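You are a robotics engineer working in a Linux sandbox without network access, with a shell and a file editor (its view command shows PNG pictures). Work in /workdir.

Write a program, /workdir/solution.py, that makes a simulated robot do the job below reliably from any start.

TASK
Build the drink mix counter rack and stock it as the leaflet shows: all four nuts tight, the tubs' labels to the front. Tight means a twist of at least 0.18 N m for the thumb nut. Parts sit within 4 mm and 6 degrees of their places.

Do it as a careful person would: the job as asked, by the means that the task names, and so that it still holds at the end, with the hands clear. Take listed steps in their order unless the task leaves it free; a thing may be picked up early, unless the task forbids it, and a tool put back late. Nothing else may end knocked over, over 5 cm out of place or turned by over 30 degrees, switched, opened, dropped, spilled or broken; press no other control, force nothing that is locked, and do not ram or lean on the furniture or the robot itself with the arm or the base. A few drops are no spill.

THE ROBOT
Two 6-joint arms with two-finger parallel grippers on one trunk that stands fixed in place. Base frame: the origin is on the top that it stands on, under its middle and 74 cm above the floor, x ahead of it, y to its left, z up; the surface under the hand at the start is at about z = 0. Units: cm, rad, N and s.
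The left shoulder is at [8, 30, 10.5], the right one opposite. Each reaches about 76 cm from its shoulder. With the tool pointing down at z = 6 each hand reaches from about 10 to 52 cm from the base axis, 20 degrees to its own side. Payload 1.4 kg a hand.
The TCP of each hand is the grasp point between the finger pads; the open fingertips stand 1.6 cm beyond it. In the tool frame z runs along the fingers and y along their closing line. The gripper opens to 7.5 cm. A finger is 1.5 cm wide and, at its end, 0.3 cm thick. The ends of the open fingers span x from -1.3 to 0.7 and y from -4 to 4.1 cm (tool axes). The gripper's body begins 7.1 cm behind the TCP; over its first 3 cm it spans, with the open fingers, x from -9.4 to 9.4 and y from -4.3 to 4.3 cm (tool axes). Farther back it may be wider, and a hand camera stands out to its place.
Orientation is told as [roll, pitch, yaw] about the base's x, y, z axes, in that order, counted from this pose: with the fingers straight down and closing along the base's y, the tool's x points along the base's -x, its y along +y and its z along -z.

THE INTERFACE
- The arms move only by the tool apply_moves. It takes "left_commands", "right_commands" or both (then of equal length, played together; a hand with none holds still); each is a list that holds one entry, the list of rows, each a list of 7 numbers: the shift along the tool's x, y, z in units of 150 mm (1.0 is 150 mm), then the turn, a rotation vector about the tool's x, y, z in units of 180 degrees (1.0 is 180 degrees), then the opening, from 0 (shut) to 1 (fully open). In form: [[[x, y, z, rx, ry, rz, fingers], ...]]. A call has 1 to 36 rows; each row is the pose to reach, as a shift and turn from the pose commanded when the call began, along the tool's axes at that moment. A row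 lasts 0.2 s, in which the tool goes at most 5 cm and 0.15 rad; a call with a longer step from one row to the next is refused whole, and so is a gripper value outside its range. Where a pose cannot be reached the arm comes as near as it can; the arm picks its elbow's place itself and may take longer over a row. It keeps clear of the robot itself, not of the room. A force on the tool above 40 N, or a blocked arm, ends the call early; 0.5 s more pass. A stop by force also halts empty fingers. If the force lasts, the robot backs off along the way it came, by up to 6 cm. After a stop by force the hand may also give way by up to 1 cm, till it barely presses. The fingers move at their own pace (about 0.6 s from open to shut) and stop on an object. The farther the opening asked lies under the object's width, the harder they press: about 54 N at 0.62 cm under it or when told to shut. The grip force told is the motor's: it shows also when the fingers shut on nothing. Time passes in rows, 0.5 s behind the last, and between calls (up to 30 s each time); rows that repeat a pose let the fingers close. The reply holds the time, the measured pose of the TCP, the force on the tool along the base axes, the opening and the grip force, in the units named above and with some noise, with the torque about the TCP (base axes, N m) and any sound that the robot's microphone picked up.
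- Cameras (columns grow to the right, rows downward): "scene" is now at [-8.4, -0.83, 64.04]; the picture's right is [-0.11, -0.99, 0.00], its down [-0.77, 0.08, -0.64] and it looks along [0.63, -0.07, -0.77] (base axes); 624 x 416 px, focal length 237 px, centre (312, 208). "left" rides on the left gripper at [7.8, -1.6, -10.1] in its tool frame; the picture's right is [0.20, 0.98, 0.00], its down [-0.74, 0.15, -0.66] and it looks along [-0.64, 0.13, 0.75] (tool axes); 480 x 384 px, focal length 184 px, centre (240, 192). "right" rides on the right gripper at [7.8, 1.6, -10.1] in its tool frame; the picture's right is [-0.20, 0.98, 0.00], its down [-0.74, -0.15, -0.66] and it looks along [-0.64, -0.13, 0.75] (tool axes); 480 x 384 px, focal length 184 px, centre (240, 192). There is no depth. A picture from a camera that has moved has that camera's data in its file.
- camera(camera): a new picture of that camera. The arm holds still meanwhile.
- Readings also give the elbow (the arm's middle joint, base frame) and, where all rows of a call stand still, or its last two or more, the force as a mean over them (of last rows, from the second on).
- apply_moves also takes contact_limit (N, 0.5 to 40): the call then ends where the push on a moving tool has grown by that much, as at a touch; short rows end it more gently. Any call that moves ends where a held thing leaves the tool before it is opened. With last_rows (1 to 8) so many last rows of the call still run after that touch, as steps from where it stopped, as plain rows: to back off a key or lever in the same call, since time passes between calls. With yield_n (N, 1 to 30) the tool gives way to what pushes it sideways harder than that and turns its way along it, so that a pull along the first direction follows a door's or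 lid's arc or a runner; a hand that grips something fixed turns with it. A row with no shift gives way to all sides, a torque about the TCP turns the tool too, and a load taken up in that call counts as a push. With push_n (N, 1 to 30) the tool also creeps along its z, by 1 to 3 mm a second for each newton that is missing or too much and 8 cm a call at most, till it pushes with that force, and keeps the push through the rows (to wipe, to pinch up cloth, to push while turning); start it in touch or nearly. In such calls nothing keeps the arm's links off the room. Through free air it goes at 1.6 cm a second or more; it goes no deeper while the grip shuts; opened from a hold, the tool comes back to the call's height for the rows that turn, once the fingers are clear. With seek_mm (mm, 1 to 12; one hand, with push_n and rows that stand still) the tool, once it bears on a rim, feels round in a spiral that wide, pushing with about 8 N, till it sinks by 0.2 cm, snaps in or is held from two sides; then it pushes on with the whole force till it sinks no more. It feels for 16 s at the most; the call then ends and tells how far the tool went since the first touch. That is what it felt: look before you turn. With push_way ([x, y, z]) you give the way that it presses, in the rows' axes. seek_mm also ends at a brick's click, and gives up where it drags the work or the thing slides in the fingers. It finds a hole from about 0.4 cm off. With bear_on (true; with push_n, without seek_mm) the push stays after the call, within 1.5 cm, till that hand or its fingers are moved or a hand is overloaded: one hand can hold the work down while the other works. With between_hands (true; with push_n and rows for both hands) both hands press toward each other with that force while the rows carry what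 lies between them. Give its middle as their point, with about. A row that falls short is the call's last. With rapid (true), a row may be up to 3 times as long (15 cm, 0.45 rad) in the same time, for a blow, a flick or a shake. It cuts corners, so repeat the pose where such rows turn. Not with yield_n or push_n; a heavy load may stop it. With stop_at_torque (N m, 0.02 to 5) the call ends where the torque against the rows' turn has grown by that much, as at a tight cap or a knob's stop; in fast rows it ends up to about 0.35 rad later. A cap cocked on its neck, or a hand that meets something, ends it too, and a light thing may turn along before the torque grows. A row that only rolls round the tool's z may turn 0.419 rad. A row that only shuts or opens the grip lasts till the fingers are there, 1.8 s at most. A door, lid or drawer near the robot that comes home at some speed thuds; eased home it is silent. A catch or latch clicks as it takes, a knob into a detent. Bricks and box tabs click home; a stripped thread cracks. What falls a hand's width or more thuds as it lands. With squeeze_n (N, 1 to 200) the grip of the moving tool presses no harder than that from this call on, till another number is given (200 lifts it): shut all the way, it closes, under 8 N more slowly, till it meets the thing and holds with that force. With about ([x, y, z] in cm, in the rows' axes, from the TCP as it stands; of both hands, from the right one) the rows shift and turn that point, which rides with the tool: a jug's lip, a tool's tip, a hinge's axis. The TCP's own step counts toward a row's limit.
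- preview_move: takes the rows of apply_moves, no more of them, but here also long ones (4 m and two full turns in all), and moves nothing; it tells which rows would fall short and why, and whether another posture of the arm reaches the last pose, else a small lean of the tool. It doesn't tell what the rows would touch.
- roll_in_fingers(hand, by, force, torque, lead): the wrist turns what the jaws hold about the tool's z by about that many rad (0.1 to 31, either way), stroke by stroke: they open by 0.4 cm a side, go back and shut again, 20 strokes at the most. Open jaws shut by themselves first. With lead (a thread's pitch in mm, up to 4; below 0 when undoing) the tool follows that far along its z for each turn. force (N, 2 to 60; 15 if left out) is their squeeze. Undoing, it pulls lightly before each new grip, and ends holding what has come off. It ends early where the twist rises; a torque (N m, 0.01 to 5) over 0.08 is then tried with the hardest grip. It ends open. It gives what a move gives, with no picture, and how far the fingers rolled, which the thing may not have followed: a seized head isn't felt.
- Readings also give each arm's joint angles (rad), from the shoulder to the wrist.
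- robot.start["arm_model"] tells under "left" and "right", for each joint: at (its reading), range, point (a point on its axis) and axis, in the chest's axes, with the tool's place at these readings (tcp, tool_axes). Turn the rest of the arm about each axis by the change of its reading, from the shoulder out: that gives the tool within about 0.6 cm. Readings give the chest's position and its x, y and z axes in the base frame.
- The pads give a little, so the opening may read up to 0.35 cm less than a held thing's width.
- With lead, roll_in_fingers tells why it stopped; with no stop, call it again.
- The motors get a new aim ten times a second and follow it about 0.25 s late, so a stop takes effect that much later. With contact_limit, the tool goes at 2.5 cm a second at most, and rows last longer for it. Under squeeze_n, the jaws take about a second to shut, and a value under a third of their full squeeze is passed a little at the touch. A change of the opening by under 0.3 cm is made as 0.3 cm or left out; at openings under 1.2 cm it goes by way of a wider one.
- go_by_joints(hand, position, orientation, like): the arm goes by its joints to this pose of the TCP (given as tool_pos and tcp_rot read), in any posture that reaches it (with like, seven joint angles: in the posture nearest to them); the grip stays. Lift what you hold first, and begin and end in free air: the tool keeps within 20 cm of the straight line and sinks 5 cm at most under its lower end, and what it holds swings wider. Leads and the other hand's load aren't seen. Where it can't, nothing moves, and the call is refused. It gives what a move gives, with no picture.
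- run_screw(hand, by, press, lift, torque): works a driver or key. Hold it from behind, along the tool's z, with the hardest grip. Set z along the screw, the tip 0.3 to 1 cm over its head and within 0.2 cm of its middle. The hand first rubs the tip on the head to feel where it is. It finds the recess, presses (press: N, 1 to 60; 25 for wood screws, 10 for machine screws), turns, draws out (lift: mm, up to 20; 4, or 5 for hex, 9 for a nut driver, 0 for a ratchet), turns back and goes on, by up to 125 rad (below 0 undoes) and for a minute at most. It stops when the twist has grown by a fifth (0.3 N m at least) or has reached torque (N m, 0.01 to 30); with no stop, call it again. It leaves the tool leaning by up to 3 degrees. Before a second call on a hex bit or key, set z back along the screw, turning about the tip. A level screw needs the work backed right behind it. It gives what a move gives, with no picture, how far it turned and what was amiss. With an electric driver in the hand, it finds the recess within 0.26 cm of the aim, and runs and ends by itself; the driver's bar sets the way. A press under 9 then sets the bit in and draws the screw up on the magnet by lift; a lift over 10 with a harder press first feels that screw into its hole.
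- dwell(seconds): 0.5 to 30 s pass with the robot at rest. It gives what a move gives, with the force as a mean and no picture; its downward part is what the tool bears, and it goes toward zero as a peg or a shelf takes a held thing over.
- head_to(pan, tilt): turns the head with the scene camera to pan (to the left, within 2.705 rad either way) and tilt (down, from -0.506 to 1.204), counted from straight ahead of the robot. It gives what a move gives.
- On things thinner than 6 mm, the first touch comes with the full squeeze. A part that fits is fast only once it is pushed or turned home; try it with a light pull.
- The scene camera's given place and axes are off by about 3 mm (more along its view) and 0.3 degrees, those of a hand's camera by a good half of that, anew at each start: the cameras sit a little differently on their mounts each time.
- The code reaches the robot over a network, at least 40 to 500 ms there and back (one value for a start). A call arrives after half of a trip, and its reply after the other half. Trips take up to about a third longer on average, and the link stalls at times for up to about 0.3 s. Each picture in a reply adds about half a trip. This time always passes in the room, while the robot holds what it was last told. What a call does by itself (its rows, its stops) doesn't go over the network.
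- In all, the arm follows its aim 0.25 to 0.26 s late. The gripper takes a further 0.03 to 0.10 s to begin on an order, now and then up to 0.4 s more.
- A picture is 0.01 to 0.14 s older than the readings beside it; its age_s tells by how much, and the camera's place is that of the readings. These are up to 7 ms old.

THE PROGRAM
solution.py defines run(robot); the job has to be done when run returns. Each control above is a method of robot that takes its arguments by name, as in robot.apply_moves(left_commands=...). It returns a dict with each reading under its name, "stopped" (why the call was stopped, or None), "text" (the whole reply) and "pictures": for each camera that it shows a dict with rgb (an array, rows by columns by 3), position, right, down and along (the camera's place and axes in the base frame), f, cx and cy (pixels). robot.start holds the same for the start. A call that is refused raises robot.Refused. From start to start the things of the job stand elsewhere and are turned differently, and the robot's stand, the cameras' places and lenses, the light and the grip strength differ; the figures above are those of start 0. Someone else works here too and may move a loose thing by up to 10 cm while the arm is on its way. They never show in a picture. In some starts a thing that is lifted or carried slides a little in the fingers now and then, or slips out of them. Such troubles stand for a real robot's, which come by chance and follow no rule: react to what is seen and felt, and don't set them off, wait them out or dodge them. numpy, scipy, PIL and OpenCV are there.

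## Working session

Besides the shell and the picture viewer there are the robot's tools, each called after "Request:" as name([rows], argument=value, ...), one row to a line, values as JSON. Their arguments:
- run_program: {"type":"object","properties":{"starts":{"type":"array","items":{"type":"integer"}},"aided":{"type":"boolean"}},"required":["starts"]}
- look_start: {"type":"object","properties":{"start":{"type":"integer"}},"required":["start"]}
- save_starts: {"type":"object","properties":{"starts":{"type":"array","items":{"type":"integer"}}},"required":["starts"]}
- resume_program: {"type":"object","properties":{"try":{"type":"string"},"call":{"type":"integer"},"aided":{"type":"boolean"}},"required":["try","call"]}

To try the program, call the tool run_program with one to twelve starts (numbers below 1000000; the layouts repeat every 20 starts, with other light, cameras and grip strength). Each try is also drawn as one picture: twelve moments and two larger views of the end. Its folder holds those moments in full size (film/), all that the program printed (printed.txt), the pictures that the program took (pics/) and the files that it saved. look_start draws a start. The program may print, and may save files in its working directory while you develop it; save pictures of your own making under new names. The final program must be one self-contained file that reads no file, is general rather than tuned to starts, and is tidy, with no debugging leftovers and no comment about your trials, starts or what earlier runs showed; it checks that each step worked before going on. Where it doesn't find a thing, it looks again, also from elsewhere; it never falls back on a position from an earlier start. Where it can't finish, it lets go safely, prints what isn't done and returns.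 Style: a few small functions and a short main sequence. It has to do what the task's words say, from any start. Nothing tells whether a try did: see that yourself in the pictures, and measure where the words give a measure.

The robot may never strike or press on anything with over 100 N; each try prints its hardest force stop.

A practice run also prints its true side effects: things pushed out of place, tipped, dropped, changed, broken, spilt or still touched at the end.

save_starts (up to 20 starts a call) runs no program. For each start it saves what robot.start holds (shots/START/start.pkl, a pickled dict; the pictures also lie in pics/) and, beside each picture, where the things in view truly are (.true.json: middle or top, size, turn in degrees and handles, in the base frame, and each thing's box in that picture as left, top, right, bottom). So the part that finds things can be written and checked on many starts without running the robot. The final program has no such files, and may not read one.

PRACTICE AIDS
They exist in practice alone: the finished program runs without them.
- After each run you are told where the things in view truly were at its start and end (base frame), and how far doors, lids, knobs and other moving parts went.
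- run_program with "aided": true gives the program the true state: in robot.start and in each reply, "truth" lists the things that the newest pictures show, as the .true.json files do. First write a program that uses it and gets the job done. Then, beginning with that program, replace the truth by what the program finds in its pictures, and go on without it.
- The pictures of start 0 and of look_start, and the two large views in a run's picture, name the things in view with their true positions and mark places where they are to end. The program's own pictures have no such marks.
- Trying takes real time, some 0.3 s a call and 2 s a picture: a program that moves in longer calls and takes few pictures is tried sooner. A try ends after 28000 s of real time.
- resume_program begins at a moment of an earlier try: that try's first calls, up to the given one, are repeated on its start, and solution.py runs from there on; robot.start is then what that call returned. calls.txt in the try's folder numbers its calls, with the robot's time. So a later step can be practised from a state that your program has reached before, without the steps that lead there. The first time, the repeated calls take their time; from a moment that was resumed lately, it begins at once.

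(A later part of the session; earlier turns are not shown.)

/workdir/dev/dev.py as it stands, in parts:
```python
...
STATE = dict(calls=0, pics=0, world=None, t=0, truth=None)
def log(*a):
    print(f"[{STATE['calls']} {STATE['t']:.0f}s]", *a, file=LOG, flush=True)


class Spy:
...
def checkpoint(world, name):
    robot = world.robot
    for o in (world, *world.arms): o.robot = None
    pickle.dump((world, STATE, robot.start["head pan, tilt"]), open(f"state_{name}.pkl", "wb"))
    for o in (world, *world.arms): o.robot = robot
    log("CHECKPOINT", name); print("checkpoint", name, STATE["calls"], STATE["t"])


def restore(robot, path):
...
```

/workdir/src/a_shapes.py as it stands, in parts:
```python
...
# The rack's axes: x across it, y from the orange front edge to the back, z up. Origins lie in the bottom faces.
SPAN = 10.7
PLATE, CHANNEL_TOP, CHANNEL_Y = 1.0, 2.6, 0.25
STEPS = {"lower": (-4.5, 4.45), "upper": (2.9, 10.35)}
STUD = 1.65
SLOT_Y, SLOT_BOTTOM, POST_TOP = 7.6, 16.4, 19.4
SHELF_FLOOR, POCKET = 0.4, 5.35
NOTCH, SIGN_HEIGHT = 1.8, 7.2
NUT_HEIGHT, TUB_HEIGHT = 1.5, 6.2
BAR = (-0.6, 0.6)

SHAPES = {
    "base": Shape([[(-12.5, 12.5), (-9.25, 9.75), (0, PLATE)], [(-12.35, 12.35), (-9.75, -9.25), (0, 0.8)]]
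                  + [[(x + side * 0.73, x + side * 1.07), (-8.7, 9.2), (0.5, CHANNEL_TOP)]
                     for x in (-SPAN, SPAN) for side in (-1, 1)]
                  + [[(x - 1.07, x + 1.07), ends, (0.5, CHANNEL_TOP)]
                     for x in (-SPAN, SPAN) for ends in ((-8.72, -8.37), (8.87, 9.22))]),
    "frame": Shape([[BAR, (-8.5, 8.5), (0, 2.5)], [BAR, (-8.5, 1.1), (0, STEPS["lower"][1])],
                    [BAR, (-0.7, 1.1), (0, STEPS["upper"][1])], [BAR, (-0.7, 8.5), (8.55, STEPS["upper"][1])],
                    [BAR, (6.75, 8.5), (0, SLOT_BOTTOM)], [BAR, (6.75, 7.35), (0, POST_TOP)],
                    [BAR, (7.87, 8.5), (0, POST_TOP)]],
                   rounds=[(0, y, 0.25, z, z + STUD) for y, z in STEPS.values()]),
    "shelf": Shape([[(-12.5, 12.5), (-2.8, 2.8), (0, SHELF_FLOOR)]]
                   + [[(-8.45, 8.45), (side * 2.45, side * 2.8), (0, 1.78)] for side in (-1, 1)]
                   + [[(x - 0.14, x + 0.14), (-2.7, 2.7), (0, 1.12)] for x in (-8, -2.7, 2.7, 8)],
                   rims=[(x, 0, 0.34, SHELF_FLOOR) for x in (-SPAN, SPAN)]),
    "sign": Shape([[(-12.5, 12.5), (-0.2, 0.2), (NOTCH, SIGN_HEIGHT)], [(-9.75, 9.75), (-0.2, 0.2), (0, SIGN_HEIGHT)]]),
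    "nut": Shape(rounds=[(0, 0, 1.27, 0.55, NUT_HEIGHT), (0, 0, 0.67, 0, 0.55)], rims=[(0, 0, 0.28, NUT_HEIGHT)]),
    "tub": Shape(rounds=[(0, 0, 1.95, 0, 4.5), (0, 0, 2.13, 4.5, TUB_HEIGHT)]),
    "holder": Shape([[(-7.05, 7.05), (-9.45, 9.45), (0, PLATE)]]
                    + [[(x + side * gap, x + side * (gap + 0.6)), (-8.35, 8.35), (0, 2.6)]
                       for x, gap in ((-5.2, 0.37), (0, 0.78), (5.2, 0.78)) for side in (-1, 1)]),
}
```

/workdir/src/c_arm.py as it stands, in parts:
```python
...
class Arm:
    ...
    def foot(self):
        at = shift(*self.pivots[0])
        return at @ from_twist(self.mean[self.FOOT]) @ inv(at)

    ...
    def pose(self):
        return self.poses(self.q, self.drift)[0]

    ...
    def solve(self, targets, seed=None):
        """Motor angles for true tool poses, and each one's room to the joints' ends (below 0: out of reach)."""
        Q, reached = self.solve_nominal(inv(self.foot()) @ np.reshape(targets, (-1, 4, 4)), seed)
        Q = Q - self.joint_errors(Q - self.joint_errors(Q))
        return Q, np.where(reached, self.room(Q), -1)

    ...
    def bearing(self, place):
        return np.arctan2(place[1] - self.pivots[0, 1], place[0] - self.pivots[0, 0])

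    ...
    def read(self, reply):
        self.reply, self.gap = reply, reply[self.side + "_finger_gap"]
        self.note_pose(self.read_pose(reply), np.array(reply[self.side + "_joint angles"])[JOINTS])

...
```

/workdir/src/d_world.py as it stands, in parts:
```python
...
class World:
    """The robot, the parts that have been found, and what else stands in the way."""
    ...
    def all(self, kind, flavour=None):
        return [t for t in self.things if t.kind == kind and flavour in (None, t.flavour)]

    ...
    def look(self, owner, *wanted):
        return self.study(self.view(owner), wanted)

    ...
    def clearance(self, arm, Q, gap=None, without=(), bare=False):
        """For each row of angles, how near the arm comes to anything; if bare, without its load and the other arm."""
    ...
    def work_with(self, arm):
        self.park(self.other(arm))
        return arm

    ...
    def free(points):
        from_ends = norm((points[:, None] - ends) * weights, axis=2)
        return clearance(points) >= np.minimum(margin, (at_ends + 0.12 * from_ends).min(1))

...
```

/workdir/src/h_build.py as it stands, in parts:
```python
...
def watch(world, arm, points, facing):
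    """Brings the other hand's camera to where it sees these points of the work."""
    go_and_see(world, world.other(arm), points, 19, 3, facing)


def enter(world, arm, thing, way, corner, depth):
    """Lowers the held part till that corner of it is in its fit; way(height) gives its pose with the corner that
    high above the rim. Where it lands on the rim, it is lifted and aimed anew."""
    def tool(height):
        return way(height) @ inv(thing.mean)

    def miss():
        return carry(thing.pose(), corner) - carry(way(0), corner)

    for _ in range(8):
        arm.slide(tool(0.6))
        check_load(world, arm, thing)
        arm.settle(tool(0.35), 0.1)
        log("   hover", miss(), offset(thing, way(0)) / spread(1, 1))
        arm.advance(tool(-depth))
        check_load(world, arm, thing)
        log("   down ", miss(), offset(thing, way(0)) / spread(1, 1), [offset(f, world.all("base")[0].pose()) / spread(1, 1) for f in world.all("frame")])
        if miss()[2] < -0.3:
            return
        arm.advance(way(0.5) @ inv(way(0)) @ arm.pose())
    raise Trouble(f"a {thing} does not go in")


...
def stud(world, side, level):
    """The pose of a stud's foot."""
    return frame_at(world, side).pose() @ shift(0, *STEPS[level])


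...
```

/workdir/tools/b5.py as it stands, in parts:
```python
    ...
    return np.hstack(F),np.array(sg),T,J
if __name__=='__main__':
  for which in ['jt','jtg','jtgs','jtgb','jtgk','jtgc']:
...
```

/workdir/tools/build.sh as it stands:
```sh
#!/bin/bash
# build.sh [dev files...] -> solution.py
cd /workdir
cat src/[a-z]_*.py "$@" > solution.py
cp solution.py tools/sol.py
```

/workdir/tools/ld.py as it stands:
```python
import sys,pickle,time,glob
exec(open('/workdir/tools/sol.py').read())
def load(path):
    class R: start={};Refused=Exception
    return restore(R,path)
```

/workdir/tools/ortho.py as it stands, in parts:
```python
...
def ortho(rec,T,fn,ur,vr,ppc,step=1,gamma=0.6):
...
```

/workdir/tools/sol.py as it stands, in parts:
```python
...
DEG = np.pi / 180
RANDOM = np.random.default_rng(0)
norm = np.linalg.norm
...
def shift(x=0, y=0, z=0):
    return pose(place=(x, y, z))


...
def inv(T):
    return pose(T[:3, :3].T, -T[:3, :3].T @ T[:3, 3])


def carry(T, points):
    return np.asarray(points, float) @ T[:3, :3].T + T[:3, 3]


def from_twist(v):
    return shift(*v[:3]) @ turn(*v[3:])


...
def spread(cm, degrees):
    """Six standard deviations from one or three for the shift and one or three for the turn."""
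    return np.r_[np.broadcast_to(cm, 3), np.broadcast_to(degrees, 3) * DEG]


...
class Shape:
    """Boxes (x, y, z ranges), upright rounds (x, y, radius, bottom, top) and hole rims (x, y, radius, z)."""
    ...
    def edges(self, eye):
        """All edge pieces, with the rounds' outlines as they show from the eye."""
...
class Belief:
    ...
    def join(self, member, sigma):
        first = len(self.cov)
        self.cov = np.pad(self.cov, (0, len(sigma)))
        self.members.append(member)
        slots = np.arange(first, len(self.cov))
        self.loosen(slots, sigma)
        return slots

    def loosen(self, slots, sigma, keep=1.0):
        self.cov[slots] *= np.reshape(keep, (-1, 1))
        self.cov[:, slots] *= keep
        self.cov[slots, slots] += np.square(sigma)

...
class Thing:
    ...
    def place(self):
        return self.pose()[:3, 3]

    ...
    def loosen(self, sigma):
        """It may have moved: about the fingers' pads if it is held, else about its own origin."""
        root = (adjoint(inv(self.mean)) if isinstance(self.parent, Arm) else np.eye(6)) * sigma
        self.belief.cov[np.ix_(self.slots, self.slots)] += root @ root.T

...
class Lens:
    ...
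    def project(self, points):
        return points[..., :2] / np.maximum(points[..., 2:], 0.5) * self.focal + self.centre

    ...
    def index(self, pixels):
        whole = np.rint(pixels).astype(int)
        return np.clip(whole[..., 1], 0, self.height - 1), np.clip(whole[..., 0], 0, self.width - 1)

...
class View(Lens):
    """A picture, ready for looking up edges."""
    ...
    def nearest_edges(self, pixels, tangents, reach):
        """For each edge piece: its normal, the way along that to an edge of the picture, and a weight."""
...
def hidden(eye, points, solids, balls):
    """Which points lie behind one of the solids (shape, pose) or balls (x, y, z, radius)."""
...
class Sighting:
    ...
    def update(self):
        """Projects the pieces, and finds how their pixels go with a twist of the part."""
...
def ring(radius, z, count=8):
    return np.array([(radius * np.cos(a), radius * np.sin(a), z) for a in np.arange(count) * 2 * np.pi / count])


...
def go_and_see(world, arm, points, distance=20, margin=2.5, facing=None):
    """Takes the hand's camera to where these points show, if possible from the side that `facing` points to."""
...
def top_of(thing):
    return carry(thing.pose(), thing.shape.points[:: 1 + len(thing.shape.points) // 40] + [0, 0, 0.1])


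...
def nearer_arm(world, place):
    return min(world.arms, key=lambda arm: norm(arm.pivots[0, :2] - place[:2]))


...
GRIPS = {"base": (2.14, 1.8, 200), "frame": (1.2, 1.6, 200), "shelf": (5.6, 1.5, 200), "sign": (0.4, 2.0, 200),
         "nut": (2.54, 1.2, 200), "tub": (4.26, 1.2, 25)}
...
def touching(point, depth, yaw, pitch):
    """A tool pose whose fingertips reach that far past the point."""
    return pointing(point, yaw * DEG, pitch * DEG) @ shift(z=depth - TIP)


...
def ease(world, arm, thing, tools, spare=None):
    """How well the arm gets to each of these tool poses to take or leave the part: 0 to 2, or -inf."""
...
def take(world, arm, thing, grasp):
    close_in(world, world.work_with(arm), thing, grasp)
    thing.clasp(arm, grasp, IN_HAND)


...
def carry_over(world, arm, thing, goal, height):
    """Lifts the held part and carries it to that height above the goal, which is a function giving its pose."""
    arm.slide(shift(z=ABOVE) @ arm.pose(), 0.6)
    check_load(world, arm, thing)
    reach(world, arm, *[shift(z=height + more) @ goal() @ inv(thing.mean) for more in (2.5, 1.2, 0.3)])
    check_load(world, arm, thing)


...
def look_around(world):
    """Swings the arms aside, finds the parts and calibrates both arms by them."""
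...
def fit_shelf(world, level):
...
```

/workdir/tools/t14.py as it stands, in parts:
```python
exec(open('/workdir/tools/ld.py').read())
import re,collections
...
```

View /workdir/view/h.png

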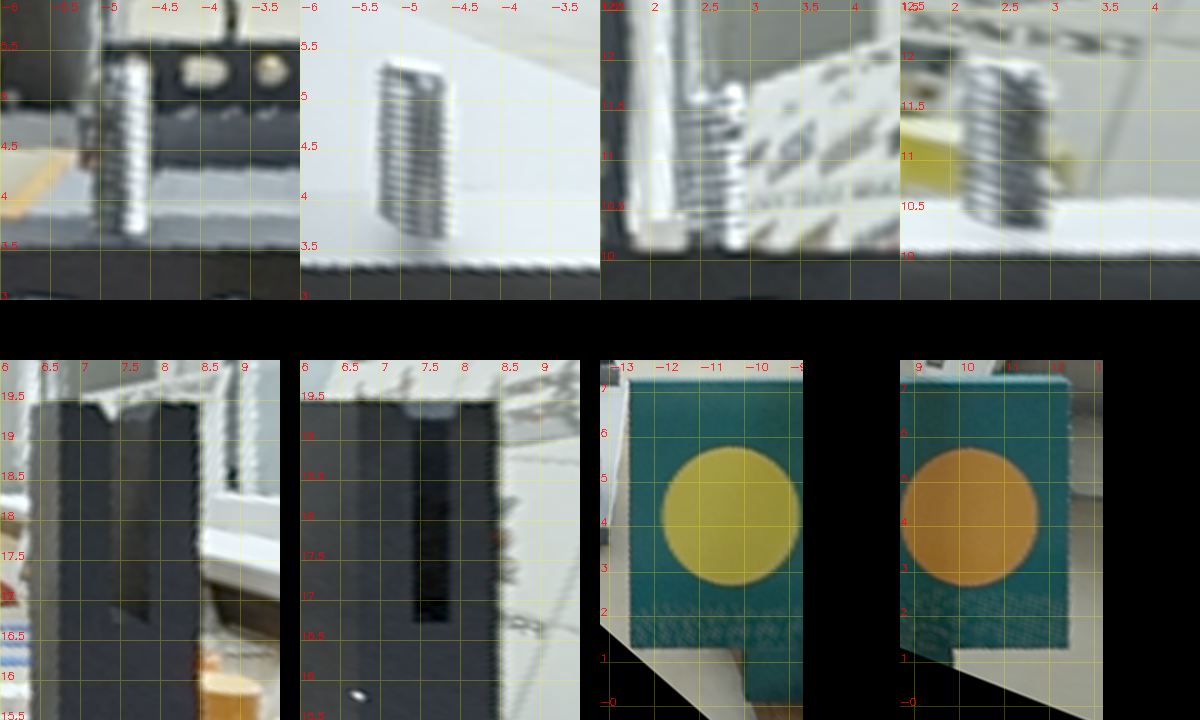

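```bash
cd /workdir && cat > tools/refit.py <<'EOF'
exec(open('/workdir/tools/ld.py').read())
P=dict(
frame=dict(bar=1.8,low=3.6,m0=-0.8,m1=1.0,u0=8.4,up=10.2,r0=6.7,s0=7.35,s1=7.85,sb=16.7,y1=-4.8,y2=2.6,sr=0.3,sh=1.7,t=0.6),
sign=dict(n=1.3,tab=10.0,t=0.2),
shelf=dict(fl=0.4,wl=8.45,wi=2.45,wh=1.8,d1=2.7,d2=8.0,dt=0.14,dh=1.12,hr=0.36,hx=10.7),
base=dict(pl=1.0,y0=-9.25,sx=12.35,sh=0.8,cx=10.7,ci=0.73,co=1.07,c0=-8.72,c1=-8.37,c2=8.87,c3=9.22,ct=2.6),
nut=dict(r=1.28,z=0.55,cr=0.67,hr=0.28),
tub=dict(r=1.95,z=4.5,lr=2.13),
holder=dict(hx=7.05,hy=9.45,pl=1.0,g0=0.37,g1=0.78,w=0.6,l=8.35,h=2.6,dx=5.2))
def make(kind,p):
    globals().update({'_'+k:v for k,v in p.items()})
    if kind=='frame':
        B=(-_t,_t)
        return Shape([[B,(-8.5,8.5),(0,_bar)],[B,(-8.5,_m1),(0,_low)],[B,(_m0,_m1),(0,_up)],[B,(_m0,8.5),(_u0,_up)],[B,(_r0,8.5),(0,_sb)],[B,(_r0,_s0),(0,19.4)],[B,(_s1,8.5),(0,19.4)]],
            rounds=[(0,_y1,_sr,_low,_low+_sh),(0,_y2,_sr,_up,_up+_sh)])
    if kind=='sign': return Shape([[(-12.5,12.5),(-_t,_t),(_n,7.2)],[(-_tab,_tab),(-_t,_t),(0,7.2)]])
    if kind=='shelf': return Shape([[(-12.5,12.5),(-2.8,2.8),(0,_fl)]]+[[(-_wl,_wl),(s*_wi,s*2.8),(0,_wh)] for s in(-1,1)]+[[(x-_dt,x+_dt),(-2.7,2.7),(0,_dh)] for x in(-_d2,-_d1,_d1,_d2)],rims=[(x,0,_hr,_fl) for x in(-_hx,_hx)])
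    if kind=='base': return Shape([[(-12.5,12.5),(_y0,9.75),(0,_pl)],[(-_sx,_sx),(-9.75,_y0),(0,_sh)]]+[[(x+s*_ci,x+s*_co),(_c0,_c3),(0.5,_ct)] for x in(-_cx,_cx) for s in(-1,1)]+[[(x-_co,x+_co),e,(0.5,_ct)] for x in(-_cx,_cx) for e in((_c0,_c1),(_c2,_c3))])
    if kind=='nut': return Shape(rounds=[(0,0,_r,_z,1.5),(0,0,_cr,0,_z)],rims=[(0,0,_hr,1.5)])
    if kind=='tub': return Shape(rounds=[(0,0,_r,0,_z),(0,0,_lr,_z,6.2)])
    if kind=='holder': return Shape([[(-_hx,_hx),(-_hy,_hy),(0,_pl)]]+[[(x+s*g,x+s*(g+_w)),(-_l,_l),(0,_h)] for x,g in((-_dx,_g0),(0,_g1),(_dx,_g1)) for s in(-1,1)])
def refit(files,kinds,maxd=32,rounds=6):
    recs=[pickle.load(open(f,'rb')) for f in files]; recs=[r for r in recs if r['rgb'].shape[0]==384]
    for r in recs:
        v=View(dict(rgb=r['rgb'],f=r['f'],cx=r['c'][0]+.5,cy=r['c'][1]+.5),None); v.free=r['free']; r['view']=v; r['T']=[t[2] for t in r['things']]
    for it in range(rounds):
        S={k:make(k,P[k]) for k in P}; reach=(3,2.5,2,1.5,1.5,1.5,1.5,1.5)[it]
        for kind in kinds:
            names=list(P[kind]); D=[make(kind,{**P[kind],n:P[kind][n]+1e-4}) for n in names]
            A=np.eye(len(names))*4.; b=np.zeros(len(names)); store=[]; Qs=[]
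            for r in recs:
                v=r['view']; eye=r['cam'][:3,3]; solids=[(S[t[0]],T) for t,T in zip(r['things'],r['T'])]
                for i,(t,T) in enumerate(zip(r['things'],r['T'])):
                    if t[0]!=kind or norm(carry(T,S[kind].centre)-eye)>maxd: continue
                    le=carry(inv(T),eye); m,h=S[kind].edges(le); M=inv(r['cam'])@T
                    pt=carry(M,m); px=v.project(pt); tg=v.project(carry(M,m+h))-px
                    ok=v.free[v.index(px)]&(pt[:,2]>3)&(norm(tg,axis=1)>0.4)
                    if ok.sum()<25: continue
                    ok[ok]=~hidden(eye,carry(T,m[ok]),solids,np.zeros((0,4)))
                    if ok.sum()<25: continue
                    n,way,wt=v.nearest_edges(px[ok],tg[ok],reach)
                    q=np.mean((wt>0)&(abs(way)<0.8)); Qs.append(q)
                    if it>2 and q<0.5: continue
                    def col(m2): return ((v.project(carry(M,m2[ok]))-px[ok])*n).sum(1)/1e-4 if len(m2)==len(m) else np.zeros(ok.sum())
                    Js=np.array([col(d.edges(le)[0]) for d in D]).T
                    Jp=np.array([col(carry(from_twist(e*1e-4),m)) for e in np.eye(6)]).T
                    wt=wt/(1+(way/(0.3*reach))**2)*3
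                    Hp=Jp.T*wt@Jp+np.diag(1/spread(0.25,0.6)**2); C=Jp.T*wt@Js; g=Jp.T*wt@way; Hi=np.linalg.inv(Hp)
                    A+=Js.T*wt@Js-C.T@Hi@C; b+=Js.T*wt@way-C.T@Hi@g; store.append((r,i,Hi,C,g))
            d=np.linalg.solve(A,b)
            for r,i,Hi,C,g in store: r['T'][i]=r['T'][i]@from_twist(Hi@(g-C@d))
            for n,x in zip(names,d): P[kind][n]+=x
            if it==rounds-1: print(kind,len(store),'q%.2f'%np.mean(Qs),' '.join(f'{n}={P[kind][n]:.2f}({s*100:.0f})' for n,s in zip(names,np.sqrt(np.diag(np.linalg.inv(A))))))
    return recs
if __name__=='__main__':
    refit([f for r in sys.argv[2:] for f in sorted(glob.glob(f'/workdir/runs/{r}/r*.pkl'))],sys.argv[1].split(','))
EOF
time python tools/refit.py frame,sign,base,nut,holder 026_start100
cat > dev/x8.py <<'EOF'
def run(robot):
    w = World(Spy(robot))
    STATE["rec"] = 1
    try:
        look_around(w)
        for t in [*w.all("shelf"), *w.all("nut")[:2], *w.all("tub")[:3], *w.all("base") * 2, *w.all("frame"), *w.all("sign"), *w.all("holder")]:
            arm = w.work_with(nearer_arm(w, t.place()))
            for k in range(3):
                a = RANDOM.uniform(0, 6.3)
                pts = top_of(t)
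                pts = pts[norm(pts - pts[RANDOM.integers(len(pts))], axis=1) < 8]
                go_and_see(w, arm, pts, 14, 2, 2 * np.array([np.cos(a), np.sin(a), 0.3]))
                w.look(arm)
    except Exception:
        traceback.print_exc(file=sys.stdout, limit=-3)
EOF
```

```text
frame 11 q0.89 bar=1.75(3) low=3.56(4) m0=-0.65(2) m1=1.12(2) u0=8.45(3) up=10.20(3) r0=6.78(1) s0=7.40(2) s1=7.90(2) sb=16.70(50) y1=-4.78(2) y2=2.67(2) sr=0.28(1) sh=1.70(50) t=0.59(0)
sign 3 q0.96 n=1.21(3) tab=9.96(4) t=0.00(1)
base 3 q0.75 pl=0.92(2) y0=-9.20(6) sx=12.28(6) sh=0.94(5) cx=10.70(3) ci=0.77(2) co=1.04(2) c0=-8.70(2) c1=-8.37(50) c2=8.87(50) c3=9.18(6) ct=2.62(3)
nut 2 q0.95 r=1.28(1) z=0.52(5) cr=0.67(50) hr=0.27(1)
holder 2 q0.95 hx=6.96(20) hy=9.55(13) pl=0.79(2) g0=0.41(37) g1=0.78(50) w=0.55(3) l=8.39(12) h=2.58(5) dx=5.24(37)
real	0m3.842s
user	0m3.937s
sys	0m0.068s
```

```bash
cd /workdir && python - <<'EOF'
p='src/a_shapes.py'; s=open(p).read()
s=s.replace('STEPS = {"lower": (-4.5, 4.45), "upper": (2.9, 10.35)}','STEPS = {"lower": (-4.8, 3.6), "upper": (2.65, 10.2)}')
s=s.replace('STUD = 1.65','STUD = 1.7').replace('7.6, 16.4, 19.4','7.6, 16.7, 19.4').replace('NOTCH, SIGN_HEIGHT = 1.8, 7.2','NOTCH, SIGN_HEIGHT = 1.2, 7.2')
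s=s.replace('''(0, 2.5)], [BAR, (-8.5, 1.1)''','''(0, 1.8)], [BAR, (-8.5, 1.1)''').replace("(8.55, STEPS","(8.4, STEPS").replace("(0, y, 0.25, z","(0, y, 0.3, z").replace("(-9.75, 9.75), (-0.2, 0.2)","(-9.97, 9.97), (-0.2, 0.2)")
open(p,'w').write(s)
EOF
tools/build.sh dev/dev.py dev/x8.py
```

```text
(no output)
```

Request:
run_program(starts=[101,103], aided=true)

```text
start 101: the program ran to its end; ended at 401 s after 130 calls; force stops 0; side effects: none; picture: runs/027_start101/film.png
truly, at the start (base frame, cm): counter rack base middle [32.7, -8.0, 1.3], turned -90.0 degrees; side frame middle [40.7, 16.3, 10.7], turned -93.0 degrees; side frame middle [40.4, 11.1, 10.7], turned -93.0 degrees; header sign middle [41.0, 21.5, 4.6], turned -3.0 degrees; small shelf middle [30.5, -31.2, 0.9], turned 180.0 degrees; orange drink mix tub middle [47.9, 3.6, 3.1], turned -64.0 degrees; orange drink mix tub middle [49.4, -20.2, 3.1], turned -22.0 degrees; orange drink mix tub middle [50.4, -27.5, 3.1], turned -32.0 degrees; small shelf middle [31.8, -40.3, 0.9], turned 1.0 degrees; lemon drink mix tub middle [48.8, -4.5, 3.1], turned -130.0 degrees; lemon drink mix tub middle [48.6, -12.4, 3.1], turned -82.0 degrees; lemon drink mix tub middle [58.1, -32.2, 3.1], turned 16.0 degrees; thumb nut middle [11.8, 22.2, 0.8], turned -57.0 degrees; thumb nut middle [19.5, 21.7, 0.8], turned 104.0 degrees; thumb nut middle [26.6, 13.5, 0.8], turned -74.0 degrees; thumb nut middle [11.2, -0.6, 0.8], turned -172.0 degrees
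truly, at the end (base frame, cm): counter rack base middle [32.7, -8.0, 1.3], turned -90.0 degrees; side frame middle [40.7, 16.3, 10.7], turned -93.0 degrees; side frame middle [40.4, 11.1, 10.7], turned -93.0 degrees; header sign middle [41.0, 21.5, 4.6], turned -3.0 degrees; small shelf middle [30.5, -31.2, 0.9], turned 180.0 degrees; orange drink mix tub middle [47.9, 3.6, 3.1], turned -64.0 degrees; orange drink mix tub middle [49.4, -20.2, 3.1], turned -22.0 degrees; orange drink mix tub middle [50.4, -27.5, 3.1], turned -32.0 degrees; small shelf middle [23.6, -38.4, 0.9], turned 0.0 degrees; lemon drink mix tub middle [48.8, -4.5, 3.1], turned -130.0 degrees; lemon drink mix tub middle [48.6, -12.4, 3.1], turned -82.0 degrees; lemon drink mix tub middle [58.1, -32.2, 3.1], turned 16.0 degrees; thumb nut middle [11.8, 22.2, 0.8], turned -57.0 degrees; thumb nut middle [19.5, 21.7, 0.8], turned 104.0 degrees; thumb nut middle [26.6, 13.5, 0.8], turned -74.0 degrees; thumb nut middle [11.2, -0.6, 0.8], turned -172.0 degrees

start 103: the program ran to its end; ended at 396 s after 126 calls; force stops 0; side effects: none; picture: runs/027_start103/film.png
truly, at the start (base frame, cm): counter rack base middle [28.5, -19.1, 1.3], turned -85.0 degrees; side frame middle [43.1, 6.6, 10.7], turned -97.0 degrees; side frame middle [42.5, 1.5, 10.7], turned -97.0 degrees; header sign middle [43.8, 11.8, 4.6], turned -7.0 degrees; small shelf middle [25.5, -38.2, 0.9], turned -2.0 degrees; orange drink mix tub middle [48.0, -6.5, 3.1], turned -65.0 degrees; orange drink mix tub middle [50.0, -29.1, 3.1], turned -48.0 degrees; orange drink mix tub middle [45.3, -36.9, 3.1], turned -96.0 degrees; small shelf middle [33.2, -47.2, 0.9], turned 3.0 degrees; lemon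 drink mix tub middle [48.0, -14.0, 3.1], turned -130.0 degrees; lemon drink mix tub middle [50.7, -21.0, 3.1], turned -84.0 degrees; thumb nut middle [22.2, 16.0, 0.8], turned -91.0 degrees; thumb nut middle [20.4, 4.6, 0.8], turned 175.0 degrees; thumb nut middle [12.9, -1.8, 0.8], turned -93.0 degrees; thumb nut middle [22.8, -2.0, 0.8], turned -117.0 degrees; green spray bottle middle [28.9, 48.2, 5.9], turned -90.0 degrees
truly, at the end (base frame, cm): counter rack base middle [28.5, -19.1, 1.3], turned -85.0 degrees; side frame middle [43.1, 6.6, 10.7], turned -97.0 degrees; side frame middle [42.5, 1.5, 10.7], turned -97.0 degrees; header sign middle [43.8, 11.8, 4.6], turned -7.0 degrees; small shelf middle [25.5, -38.2, 0.9], turned -2.0 degrees; orange drink mix tub middle [48.0, -6.5, 3.1], turned -65.0 degrees; orange drink mix tub middle [44.1, -27.4, 3.1], turned -53.0 degrees; orange drink mix tub middle [45.3, -36.9, 3.1], turned -96.0 degrees; small shelf middle [33.2, -47.2, 0.9], turned 3.0 degrees; lemon drink mix tub middle [50.7, -21.0, 3.1], turned -84.0 degrees; lemon drink mix tub middle [55.7, -44.1, 3.1], turned -77.0 degrees; thumb nut middle [22.2, 16.0, 0.8], turned -91.0 degrees; thumb nut middle [20.4, 4.6, 0.8], turned 175.0 degrees; thumb nut middle [12.9, -1.8, 0.8], turned -93.0 degrees; thumb nut middle [22.8, -2.0, 0.8], turned -117.0 degrees; frame holder middle [43.1, 6.6, 1.3], turned -97.0 degrees
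```

```bash
cd /workdir && python tools/refit.py frame,sign,base,shelf,nut,tub,holder 026_start100 027_start101 027_start103;  sed -i 's/maxd=32/maxd=float(os.environ.get("MAXD",32))/' tools/refit.py; MAXD=20 python tools/refit.py frame,sign,base,shelf,nut,tub,holder 026_start100 027_start101 027_start103
```

```text
frame 102 q0.89 bar=1.78(1) low=3.58(1) m0=-0.67(1) m1=1.11(1) u0=8.43(1) up=10.20(1) r0=6.75(0) s0=7.40(1) s1=7.87(1) sb=16.70(50) y1=-4.81(1) y2=2.63(1) sr=0.27(0) sh=1.70(50) t=0.59(0)
sign 36 q0.93 n=1.21(2) tab=9.92(1) t=0.18(0)
base 51 q0.85 pl=0.94(1) y0=-9.20(3) sx=12.32(1) sh=0.97(1) cx=10.72(1) ci=0.77(0) co=1.05(0) c0=-8.71(1) c1=-8.37(50) c2=8.87(50) c3=9.25(1) ct=2.61(1)
shelf 33 q0.77 fl=0.34(1) wl=8.46(1) wi=2.45(0) wh=1.72(1) d1=2.74(1) d2=7.95(1) dt=0.14(0) dh=1.13(1) hr=0.36(0) hx=10.70(1)
nut 61 q0.95 r=1.27(0) z=0.51(1) cr=0.70(1) hr=0.28(0)
tub 114 q0.78 r=2.02(0) z=4.44(0) lr=2.13(0)
holder 42 q0.87 hx=7.05(1) hy=9.49(2) pl=0.84(1) g0=0.40(1) g1=0.81(0) w=0.58(0) l=8.33(2) h=2.54(1) dx=5.23(1)
frame 51 q0.90 bar=1.77(2) low=3.58(2) m0=-0.67(1) m1=1.11(1) u0=8.42(1) up=10.20(1) r0=6.75(1) s0=7.43(1) s1=7.87(1) sb=16.70(50) y1=-4.78(1) y2=2.62(1) sr=0.27(0) sh=1.70(50) t=0.59(0)
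sign 14 q0.92 n=1.19(3) tab=9.88(3) t=0.19(0)
base 26 q0.93 pl=0.75(3) y0=-9.18(4) sx=12.32(2) sh=0.76(3) cx=10.74(1) ci=0.78(0) co=1.06(0) c0=-8.70(1) c1=-8.37(50) c2=8.87(50) c3=9.26(1) ct=2.39(3)
shelf 18 q0.75 fl=0.33(1) wl=8.47(1) wi=2.45(0) wh=1.72(1) d1=2.74(1) d2=7.95(1) dt=0.14(0) dh=1.13(1) hr=0.37(1) hx=10.70(1)
nut 22 q0.97 r=1.27(0) z=0.51(1) cr=0.67(2) hr=0.29(0)
tub 50 q0.78 r=2.02(0) z=4.44(0) lr=2.13(0)
holder 9 q0.85 hx=7.07(4) hy=9.54(6) pl=0.79(6) g0=0.39(1) g1=0.81(1) w=0.58(1) l=8.35(5) h=2.44(5) dx=5.24(3)
```

```bash
cd /workdir && python - <<'EOF'
p='src/a_shapes.py'; s=open(p).read()
a=s.index("SPAN = 10.7")
s=s[:a]+'''SPAN = 10.7
PLATE, CHANNEL_TOP, CHANNEL_Y = 1.0, 2.6, 0.28
STEPS = {"lower": (-4.8, 3.6), "upper": (2.62, 10.2)}
STUD = 1.7
SLOT_Y, SLOT_BOTTOM, POST_TOP = 7.62, 16.7, 19.4
SHELF_FLOOR, POCKET = 0.4, 5.35
NOTCH, SIGN_HEIGHT = 1.2, 7.2
NUT_HEIGHT, TUB_HEIGHT = 1.5, 6.2
BAR = (-0.59, 0.59)

SHAPES = {
    "base": Shape([[(-12.5, 12.5), (-9.25, 9.75), (0, PLATE)], [(-12.35, 12.35), (-9.75, -9.25), (0, PLATE)]]
                  + [[(x + side * 0.77, x + side * 1.05), (-8.7, 9.25), (0.5, CHANNEL_TOP)]
                     for x in (-SPAN, SPAN) for side in (-1, 1)]
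                  + [[(x - 1.05, x + 1.05), ends, (0.5, CHANNEL_TOP)]
                     for x in (-SPAN, SPAN) for ends in ((-8.7, -8.4), (8.95, 9.25))]),
    "frame": Shape([[BAR, (-8.5, 8.5), (0, 1.8)], [BAR, (-8.5, 1.12), (0, STEPS["lower"][1])],
                    [BAR, (-0.68, 1.12), (0, STEPS["upper"][1])], [BAR, (-0.68, 8.5), (8.42, STEPS["upper"][1])],
                    [BAR, (6.74, 8.5), (0, SLOT_BOTTOM)], [BAR, (6.74, SLOT_Y - 0.24), (0, POST_TOP)],
                    [BAR, (SLOT_Y + 0.24, 8.5), (0, POST_TOP)]],
                   rounds=[(0, y, 0.27, z, z + STUD) for y, z in STEPS.values()]),
    "shelf": Shape([[(-12.5, 12.5), (-2.8, 2.8), (0, SHELF_FLOOR)]]
                   + [[(-8.46, 8.46), (side * 2.45, side * 2.8), (0, 1.79)] for side in (-1, 1)]
                   + [[(x - 0.14, x + 0.14), (-2.7, 2.7), (0, 1.2)] for x in (-7.95, -2.74, 2.74, 7.95)],
                   rims=[(x, 0, 0.36, SHELF_FLOOR) for x in (-SPAN, SPAN)]),
    "sign": Shape([[(-12.5, 12.5), (-0.19, 0.19), (NOTCH, SIGN_HEIGHT)],
                   [(-9.92, 9.92), (-0.19, 0.19), (0, SIGN_HEIGHT)]]),
    "nut": Shape(rounds=[(0, 0, 1.27, 0.51, NUT_HEIGHT), (0, 0, 0.69, 0, 0.51)], rims=[(0, 0, 0.28, NUT_HEIGHT)]),
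    "tub": Shape(rounds=[(0, 0, 2.02, 0, 4.44), (0, 0, 2.13, 4.44, TUB_HEIGHT)]),
    "holder": Shape([[(-7.05, 7.05), (-9.5, 9.5), (0, 0.9)]]
                    + [[(x + side * gap, x + side * (gap + 0.58)), (-8.35, 8.35), (0, 2.58)]
                       for x, gap in ((-5.22, 0.4), (0, 0.8), (5.22, 0.8)) for side in (-1, 1)]),
}
'''
open(p,'w').write(s)
EOF
cat > dev/x5.py <<'EOF'
def run(robot):
    w = restore(robot, '/workdir/runs/021_start100/state_frame-1.pkl')
    for f in w.all("frame"): f.loosen(f.play)
    try:
        for level in STEPS:
            fit_shelf(w, level); checkpoint(w, level)
    except Exception:
        traceback.print_exc(file=sys.stdout, limit=-3); checkpoint(w, 'fail')
EOF
tools/build.sh dev/dev.py dev/x5.py
cat > tools/lg.sh <<'EOF'
#!/bin/bash
# lg.sh run [grep -v pattern]
cut -c1-400 /workdir/runs/$1*/dev.txt | sed 's/base\[.*//; s/array//g; s/, */ /g; s/  */ /g' | grep -v "${2:-ZZZ}" | cut -c1-${W:-200}
EOF
chmod +x tools/lg.sh
```

```text
(no output)
```

Request:
resume_program(try="021_start100", call=210, aided=true)

```text
start 100: the program ran to its end; ended at 578 s after 91 calls; force stops 0; side effects: none; picture: runs/028_start100/film.png
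truly, at the start (base frame, cm): counter rack base middle [30.5, -19.2, 1.3], turned -87.0 degrees; side frame middle [42.7, 11.4, 10.7], turned -98.0 degrees; side frame middle [42.0, 6.2, 10.7], turned -98.0 degrees; header sign middle [43.4, 16.5, 4.6], turned -8.0 degrees; small shelf middle [33.6, -38.0, 0.9], turned 0.0 degrees; orange drink mix tub middle [45.5, -4.6, 3.1], turned -54.0 degrees; orange drink mix tub middle [49.0, -29.0, 3.1], turned -50.0 degrees; orange drink mix tub middle [50.5, -36.5, 3.1], turned -105.0 degrees; small shelf middle [31.1, -46.7, 0.9], turned 4.0 degrees; lemon drink mix tub middle [48.9, -13.2, 3.1], turned -133.0 degrees; lemon drink mix tub middle [49.7, -20.4, 3.1], turned -77.0 degrees; lemon drink mix tub middle [49.5, -49.1, 3.1], turned 76.0 degrees; thumb nut middle [17.5, 16.0, 0.8], turned -64.0 degrees; thumb nut middle [26.5, 8.9, 0.8], turned -77.0 degrees; thumb nut middle [18.0, 2.3, 0.8], turned -60.0 degrees; thumb nut middle [28.7, -2.2, 0.8], turned -77.0 degrees
truly, at the end (base frame, cm): counter rack base middle [19.8, -1.9, 1.3], turned -92.0 degrees; side frame middle [20.4, 8.9, 10.7], turned -91.0 degrees; side frame middle [19.8, -12.6, 10.7], turned -92.0 degrees; header sign middle [43.4, 16.5, 4.6], turned -8.0 degrees; small shelf middle [15.3, -1.6, 5.5], turned 89.0 degrees; orange drink mix tub middle [45.5, -4.6, 3.1], turned -54.0 degrees; orange drink mix tub middle [49.0, -29.0, 3.1], turned -50.0 degrees; orange drink mix tub middle [50.5, -36.5, 3.1], turned -105.0 degrees; small shelf middle [22.8, -1.9, 12.1], turned 88.0 degrees; lemon drink mix tub middle [48.9, -13.2, 3.1], turned -133.0 degrees; lemon drink mix tub middle [49.7, -20.4, 3.1], turned -77.0 degrees; lemon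 drink mix tub middle [49.5, -49.1, 3.1], turned 76.0 degrees; thumb nut middle [17.5, 16.0, 0.8], turned -64.0 degrees; thumb nut middle [7.8, -47.9, 0.8], turned -78.0 degrees; frame holder middle [42.7, 11.4, 1.3], turned -98.0 degrees; purple spray bottle middle [21.4, 48.2, 5.9], turned -94.0 degrees
checkpoint lower 251 494.8
checkpoint upper 301 577.5
```

```bash
cd /workdir && tools/lg.sh 028 " right d"
```

```text
[210 419s] plan 3.3914811676945176 right 1.0 0.0
[212 431s] close_in right shelf@[ 33.7 -37.86 -0.01]
[223 450s] carry_over right shelf@[ 33.72 -37.83 -0.01] 0
[229 475s] enter right shelf@[15. -2.04 8.87]
[231 476s] o70 left d0.01 0.23 fit 910/910 shelf:171:0.82 shelf[-0.11 0.01 0.1 ] y-0 t3.0/3 
[236 481s] hover [-0.07 -0.1 0.35] [-0.08 0.07 0.35 0.19 0.06 0. ]
[238 483s] o72 left d0.01 0.04 fit 868/868 shelf:165:0.79 shelf[-0.06 -0. 0.05] y-0 t3.1/3 
[239 483s] down [ 0.09 0.07 -0.67] [ 0.03 -0.11 -0.71 -0.13 0.22 -0.14] [([10.74 0.3 0.99 0.03 -0.21 -0.28]) ([-10.7 0.28 0.99 -0.03 -0.22 0.02])]
[239 483s] enter right shelf@[15.34 -1.63 6.21]
[241 485s] o74 left d0.01 0.02 fit 876/876 shelf:169:0.79 shelf[-0.05 -0.02 0.05] y-0 t3.7/4 
[242 485s] hover [0.07 0.02 0.44] [ 0.04 -0.06 0.21 0.05 -1.21 -0.1 ]
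[244 488s] o76 left d0.01 0.07 fit 838/838 shelf:157:0.71 shelf[ 0.02 -0.04 0.04] y-0 t0.3/0 
[245 488s] down [ 0.1 -0.03 -0.9 ] [-0.06 -0.09 -0.46 -0.05 2.33 -0.08] [([10.73 0.29 1. 0. -0.21 -0.27]) ([-10.69 0.29 0.99 -0.05 -0.23 0.05])]
[247 490s] o78 left d0.01 0.03 fit 829/829 shelf:158:0.71 shelf[-0.11 -0.02 0.05] y-0 t0.6/1 
[248 490s] in [ 0.08 0.03 0.11 -0.32 -0.41 0.08]
[248 490s] let_go right shelf@[15.2 -1.61 4.73] base@[19.73 -1.78 0.03]
[251 495s] o80 left d0.01 0.02 fit 1010/1010 shelf:195:0.74 shelf[-0.06 -0.08 0.02] y-0 t0.0/0 
[251 495s] end [ 0.01 -0.02 -0. -0.02 0.03 0.1 ] True
[251 495s] CHECKPOINT lower
[251 495s] plan 3.1265141621932537 right 1.0 9.999999999999975
[252 505s] close_in right shelf@[ 31.32 -46.56 -0.06]
[261 521s] carry_over right shelf@[ 31.32 -46.61 -0.07] 0
[267 546s] enter right shelf@[22.8 -2.09 16.03]
[269 548s] o85 left d0.03 0.21 fit 733/733 shelf:154:0.75 shelf[-0.13 -0.02 0.04] y1 t3.1/3 
[274 553s] hover [0.03 0.13 0.38] [ 0.15 0.01 0.43 -0.16 -0.31 0.21]
[276 554s] o87 left d0.01 0.03 fit 696/696 shelf:158:0.74 shelf[-0.03 -0. -0.02] y0 t4.0/4 
[277 554s] down [ 0.02 0.03 -0.07] [ 0.03 -0.07 0.06 -0.51 -0.7 -0.28] [([10.73 0.28 1.01 0.01 -0.22 -0.31]) ([-10.69 0.3 0.99 -0.06 -0.24 0.06])]
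[280 558s] o89 left d0.01 0.02 fit 744/744 shelf:152:0.74 shelf[-0.07 0.05 -0.02] y-0 t3.3/3 
[282 560s] hover [-0.01 0.07 0.38] [ 0.09 0. 0.35 -0.23 0.15 -0.03]
[284 562s] o91 left d0.01 0.06 fit 689/689 shelf:157:0.75 shelf[-0.17 0.06 0.12] y-0 t3.3/3 
[285 562s] down [-0.1 0.08 -0.84] [ 0.03 0.15 -0.85 0.59 0.01 0.24] [([10.73 0.28 1.02 0.02 -0.2 -0.33]) ([-10.68 0.31 0.99 -0.05 -0.26 0.09])]
[285 562s] enter right shelf@[22.51 -1.78 12.69]
[287 564s] o93 left d0.01 0.02 fit 710/710 shelf:157:0.76 shelf[-0.01 0.02 0.01] y-0 t3.9/4 
[292 569s] hover [-0.08 -0.06 0.25] [-0.05 0.04 0.11 0.01 -0.79 0.21]
[294 570s] o95 left d0.01 0.02 fit 663/663 shelf:160:0.76 shelf[-0.04 0.08 0.04] y1 t0.5/1 
[295 570s] down [ 0.11 -0.01 -0.72] [-0.03 -0.11 -0.34 -0.18 2.03 -0.01] [([10.73 0.27 1.03 0.05 -0.21 -0.34]) ([-10.67 0.32 0.98 -0.04 -0.27 0.13])]
[297 573s] o97 left d0.00 0.02 fit 614/614 shelf:153:0.76 shelf[-0.07 -0.02 0.07] y0 t0.3/1 
[298 573s] in [-0.02 -0.09 0.15 -0.26 -0.22 -0.16]
[298 573s] let_go right shelf@[22.74 -1.89 11.39] base@[19.73 -1.79 0.04]
[301 578s] o99 left d0.01 0.02 fit 707/707 shelf:173:0.69 shelf[-0.05 0.06 0.05] y1 t0.3/0 
[301 578s] end [ 0.03 -0.08 0.01 0.3 0.02 -0.02] True
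[301 578s] CHECKPOINT upper
```

```bash
cd /workdir
cat >> src/h_build.py <<'EOF'


def free_turn(world, arm, foot, without):
    """The widest range of yaws in which the hand can work a nut on the stud with this foot."""
    yaws = arm.bearing(foot) + np.arange(-120, 121, 5) * DEG
    good = np.ones(len(yaws), bool)
    for height in (SHELF_FLOOR, STUD + 0.7):
        Q, room = arm.solve([shift(*foot) @ shift(z=height) @ nut_grasp(yaw) for yaw in yaws])
        good &= (room > 0.02) & (world.clearance(arm, Q, GRIPS["nut"][0] + 0.9, without, bare=True) > 0.25)
        log("   room", np.round(room[::4] / DEG), world.clearance(arm, Q, GRIPS["nut"][0] + 0.9, without, bare=True)[::4])
    runs = np.flatnonzero(np.diff(np.r_[0, good, 0])).reshape(-1, 2)
    first, last = max(runs, key=lambda run: run[1] - run[0], default=(0, 1))
    return yaws[first], yaws[last - 1]


def nut_grasp(yaw):
    return touching((0, 0, 1.1), 0.6, yaw / DEG, 0)
EOF
cat > dev/x5.py <<'EOF'
def run(robot):
    w = restore(robot, '/workdir/runs/028_start100/state_upper.pkl')
    try:
        for side in (-1, 1):
            for level in STEPS:
                arm = w.right if side > 0 else w.left
                log(side, level, np.array(free_turn(w, arm, stud(w, side, level)[:3, 3], [])) / DEG)
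        side, level, arm = 1, "upper", w.right
        low, high = free_turn(w, arm, stud(w, side, level)[:3, 3], [])
        options = [(nut_grasp(a * DEG), 0) for a in range(0, 360, 15)]
        nut = max(w.all("nut"), key=lambda t: ease(w, arm, t, t.pose() @ np.array([o[0] for o in options])).max())
        grasp = max(options, key=lambda o: ease(w, arm, nut, nut.pose() @ o[0])[0])[0]
        take(w, arm, nut, grasp)
        yaw = (low + high) / 2
        def way(h): return shift(*stud(w, side, level)[:3, 3]) @ shift(z=STUD + h) @ nut_grasp(yaw) @ inv(grasp)
        carry_over(w, arm, nut, lambda: way(0), 0)
        watch(w, arm, carry(way(0), ring(1.4, 0)), np.array([-0.5, 0.5, -0.5]))
        checkpoint(w, "held")
        enter(w, arm, nut, way, (0, 0, 0), 0.8)
    except Exception:
        traceback.print_exc(file=sys.stdout, limit=-3); checkpoint(w, 'fail')
EOF
sed -i 's/, \[offset(f, world.all("base")\[0\].pose()) \/ spread(1, 1) for f in world.all("frame")\])/)/' src/h_build.py
tools/build.sh dev/dev.py dev/x5.py
```

```text
(no output)
```

Request:
resume_program(try="028_start100", call=301, aided=true)

```text
start 100: the program ran to its end; ended at 709 s after 106 calls; force stops 6, the hardest at 42 N; side effects: cr nut00 is still touched; picture: runs/029_start100/film.png
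truly, at the start (base frame, cm): counter rack base middle [30.5, -19.2, 1.3], turned -87.0 degrees; side frame middle [42.7, 11.4, 10.7], turned -98.0 degrees; side frame middle [42.0, 6.2, 10.7], turned -98.0 degrees; header sign middle [43.4, 16.5, 4.6], turned -8.0 degrees; small shelf middle [33.6, -38.0, 0.9], turned 0.0 degrees; orange drink mix tub middle [45.5, -4.6, 3.1], turned -54.0 degrees; orange drink mix tub middle [49.0, -29.0, 3.1], turned -50.0 degrees; orange drink mix tub middle [50.5, -36.5, 3.1], turned -105.0 degrees; small shelf middle [31.1, -46.7, 0.9], turned 4.0 degrees; lemon drink mix tub middle [48.9, -13.2, 3.1], turned -133.0 degrees; lemon drink mix tub middle [49.7, -20.4, 3.1], turned -77.0 degrees; lemon drink mix tub middle [49.5, -49.1, 3.1], turned 76.0 degrees; thumb nut middle [17.5, 16.0, 0.8], turned -64.0 degrees; thumb nut middle [26.5, 8.9, 0.8], turned -77.0 degrees; thumb nut middle [18.0, 2.3, 0.8], turned -60.0 degrees; thumb nut middle [28.7, -2.2, 0.8], turned -77.0 degrees
truly, at the end (base frame, cm): counter rack base middle [19.8, -1.9, 1.3], turned -92.0 degrees; side frame middle [20.4, 9.4, 10.7], turned -92.0 degrees; side frame middle [19.8, -12.6, 10.7], turned -92.0 degrees; header sign middle [43.4, 16.5, 4.6], turned -8.0 degrees; small shelf middle [15.3, -1.6, 5.5], turned 89.0 degrees; orange drink mix tub middle [45.5, -4.6, 3.1], turned -54.0 degrees; orange drink mix tub middle [49.0, -29.0, 3.1], turned -50.0 degrees; orange drink mix tub middle [50.5, -36.5, 3.1], turned -105.0 degrees; small shelf middle [22.8, -1.1, 13.0], turned 89.0 degrees; lemon drink mix tub middle [48.9, -13.2, 3.1], turned -133.0 degrees; lemon drink mix tub middle [49.7, -20.4, 3.1], turned -77.0 degrees; lemon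 drink mix tub middle [49.5, -49.1, 3.1], turned 76.0 degrees; thumb nut middle [21.7, -11.8, 13.9], turned -119.0 degrees; thumb nut middle [7.8, -47.9, 0.8], turned -78.0 degrees; frame holder middle [42.7, 11.4, 1.3], turned -98.0 degrees; counter rack leaflet middle [63.1, -16.0, 14.2], turned -89.0 degrees
checkpoint held 321 623.5
Traceback (most recent call last):
  File "solution.py", line 1961, in run
    enter(w, arm, nut, way, (0, 0, 0), 0.8)
    ~~~~~^^^^^^^^^^^^^^^^^^^^^^^^^^^^^^^^^^
  File "solution.py", line 1912, in g
    r = f(*a, **k)
  File "solution.py", line 1697, in enter
    raise Trouble(f"a {thing} does not go in")
<run_path>.Trouble: a nut does not go in
checkpoint fail 407 709.0
```

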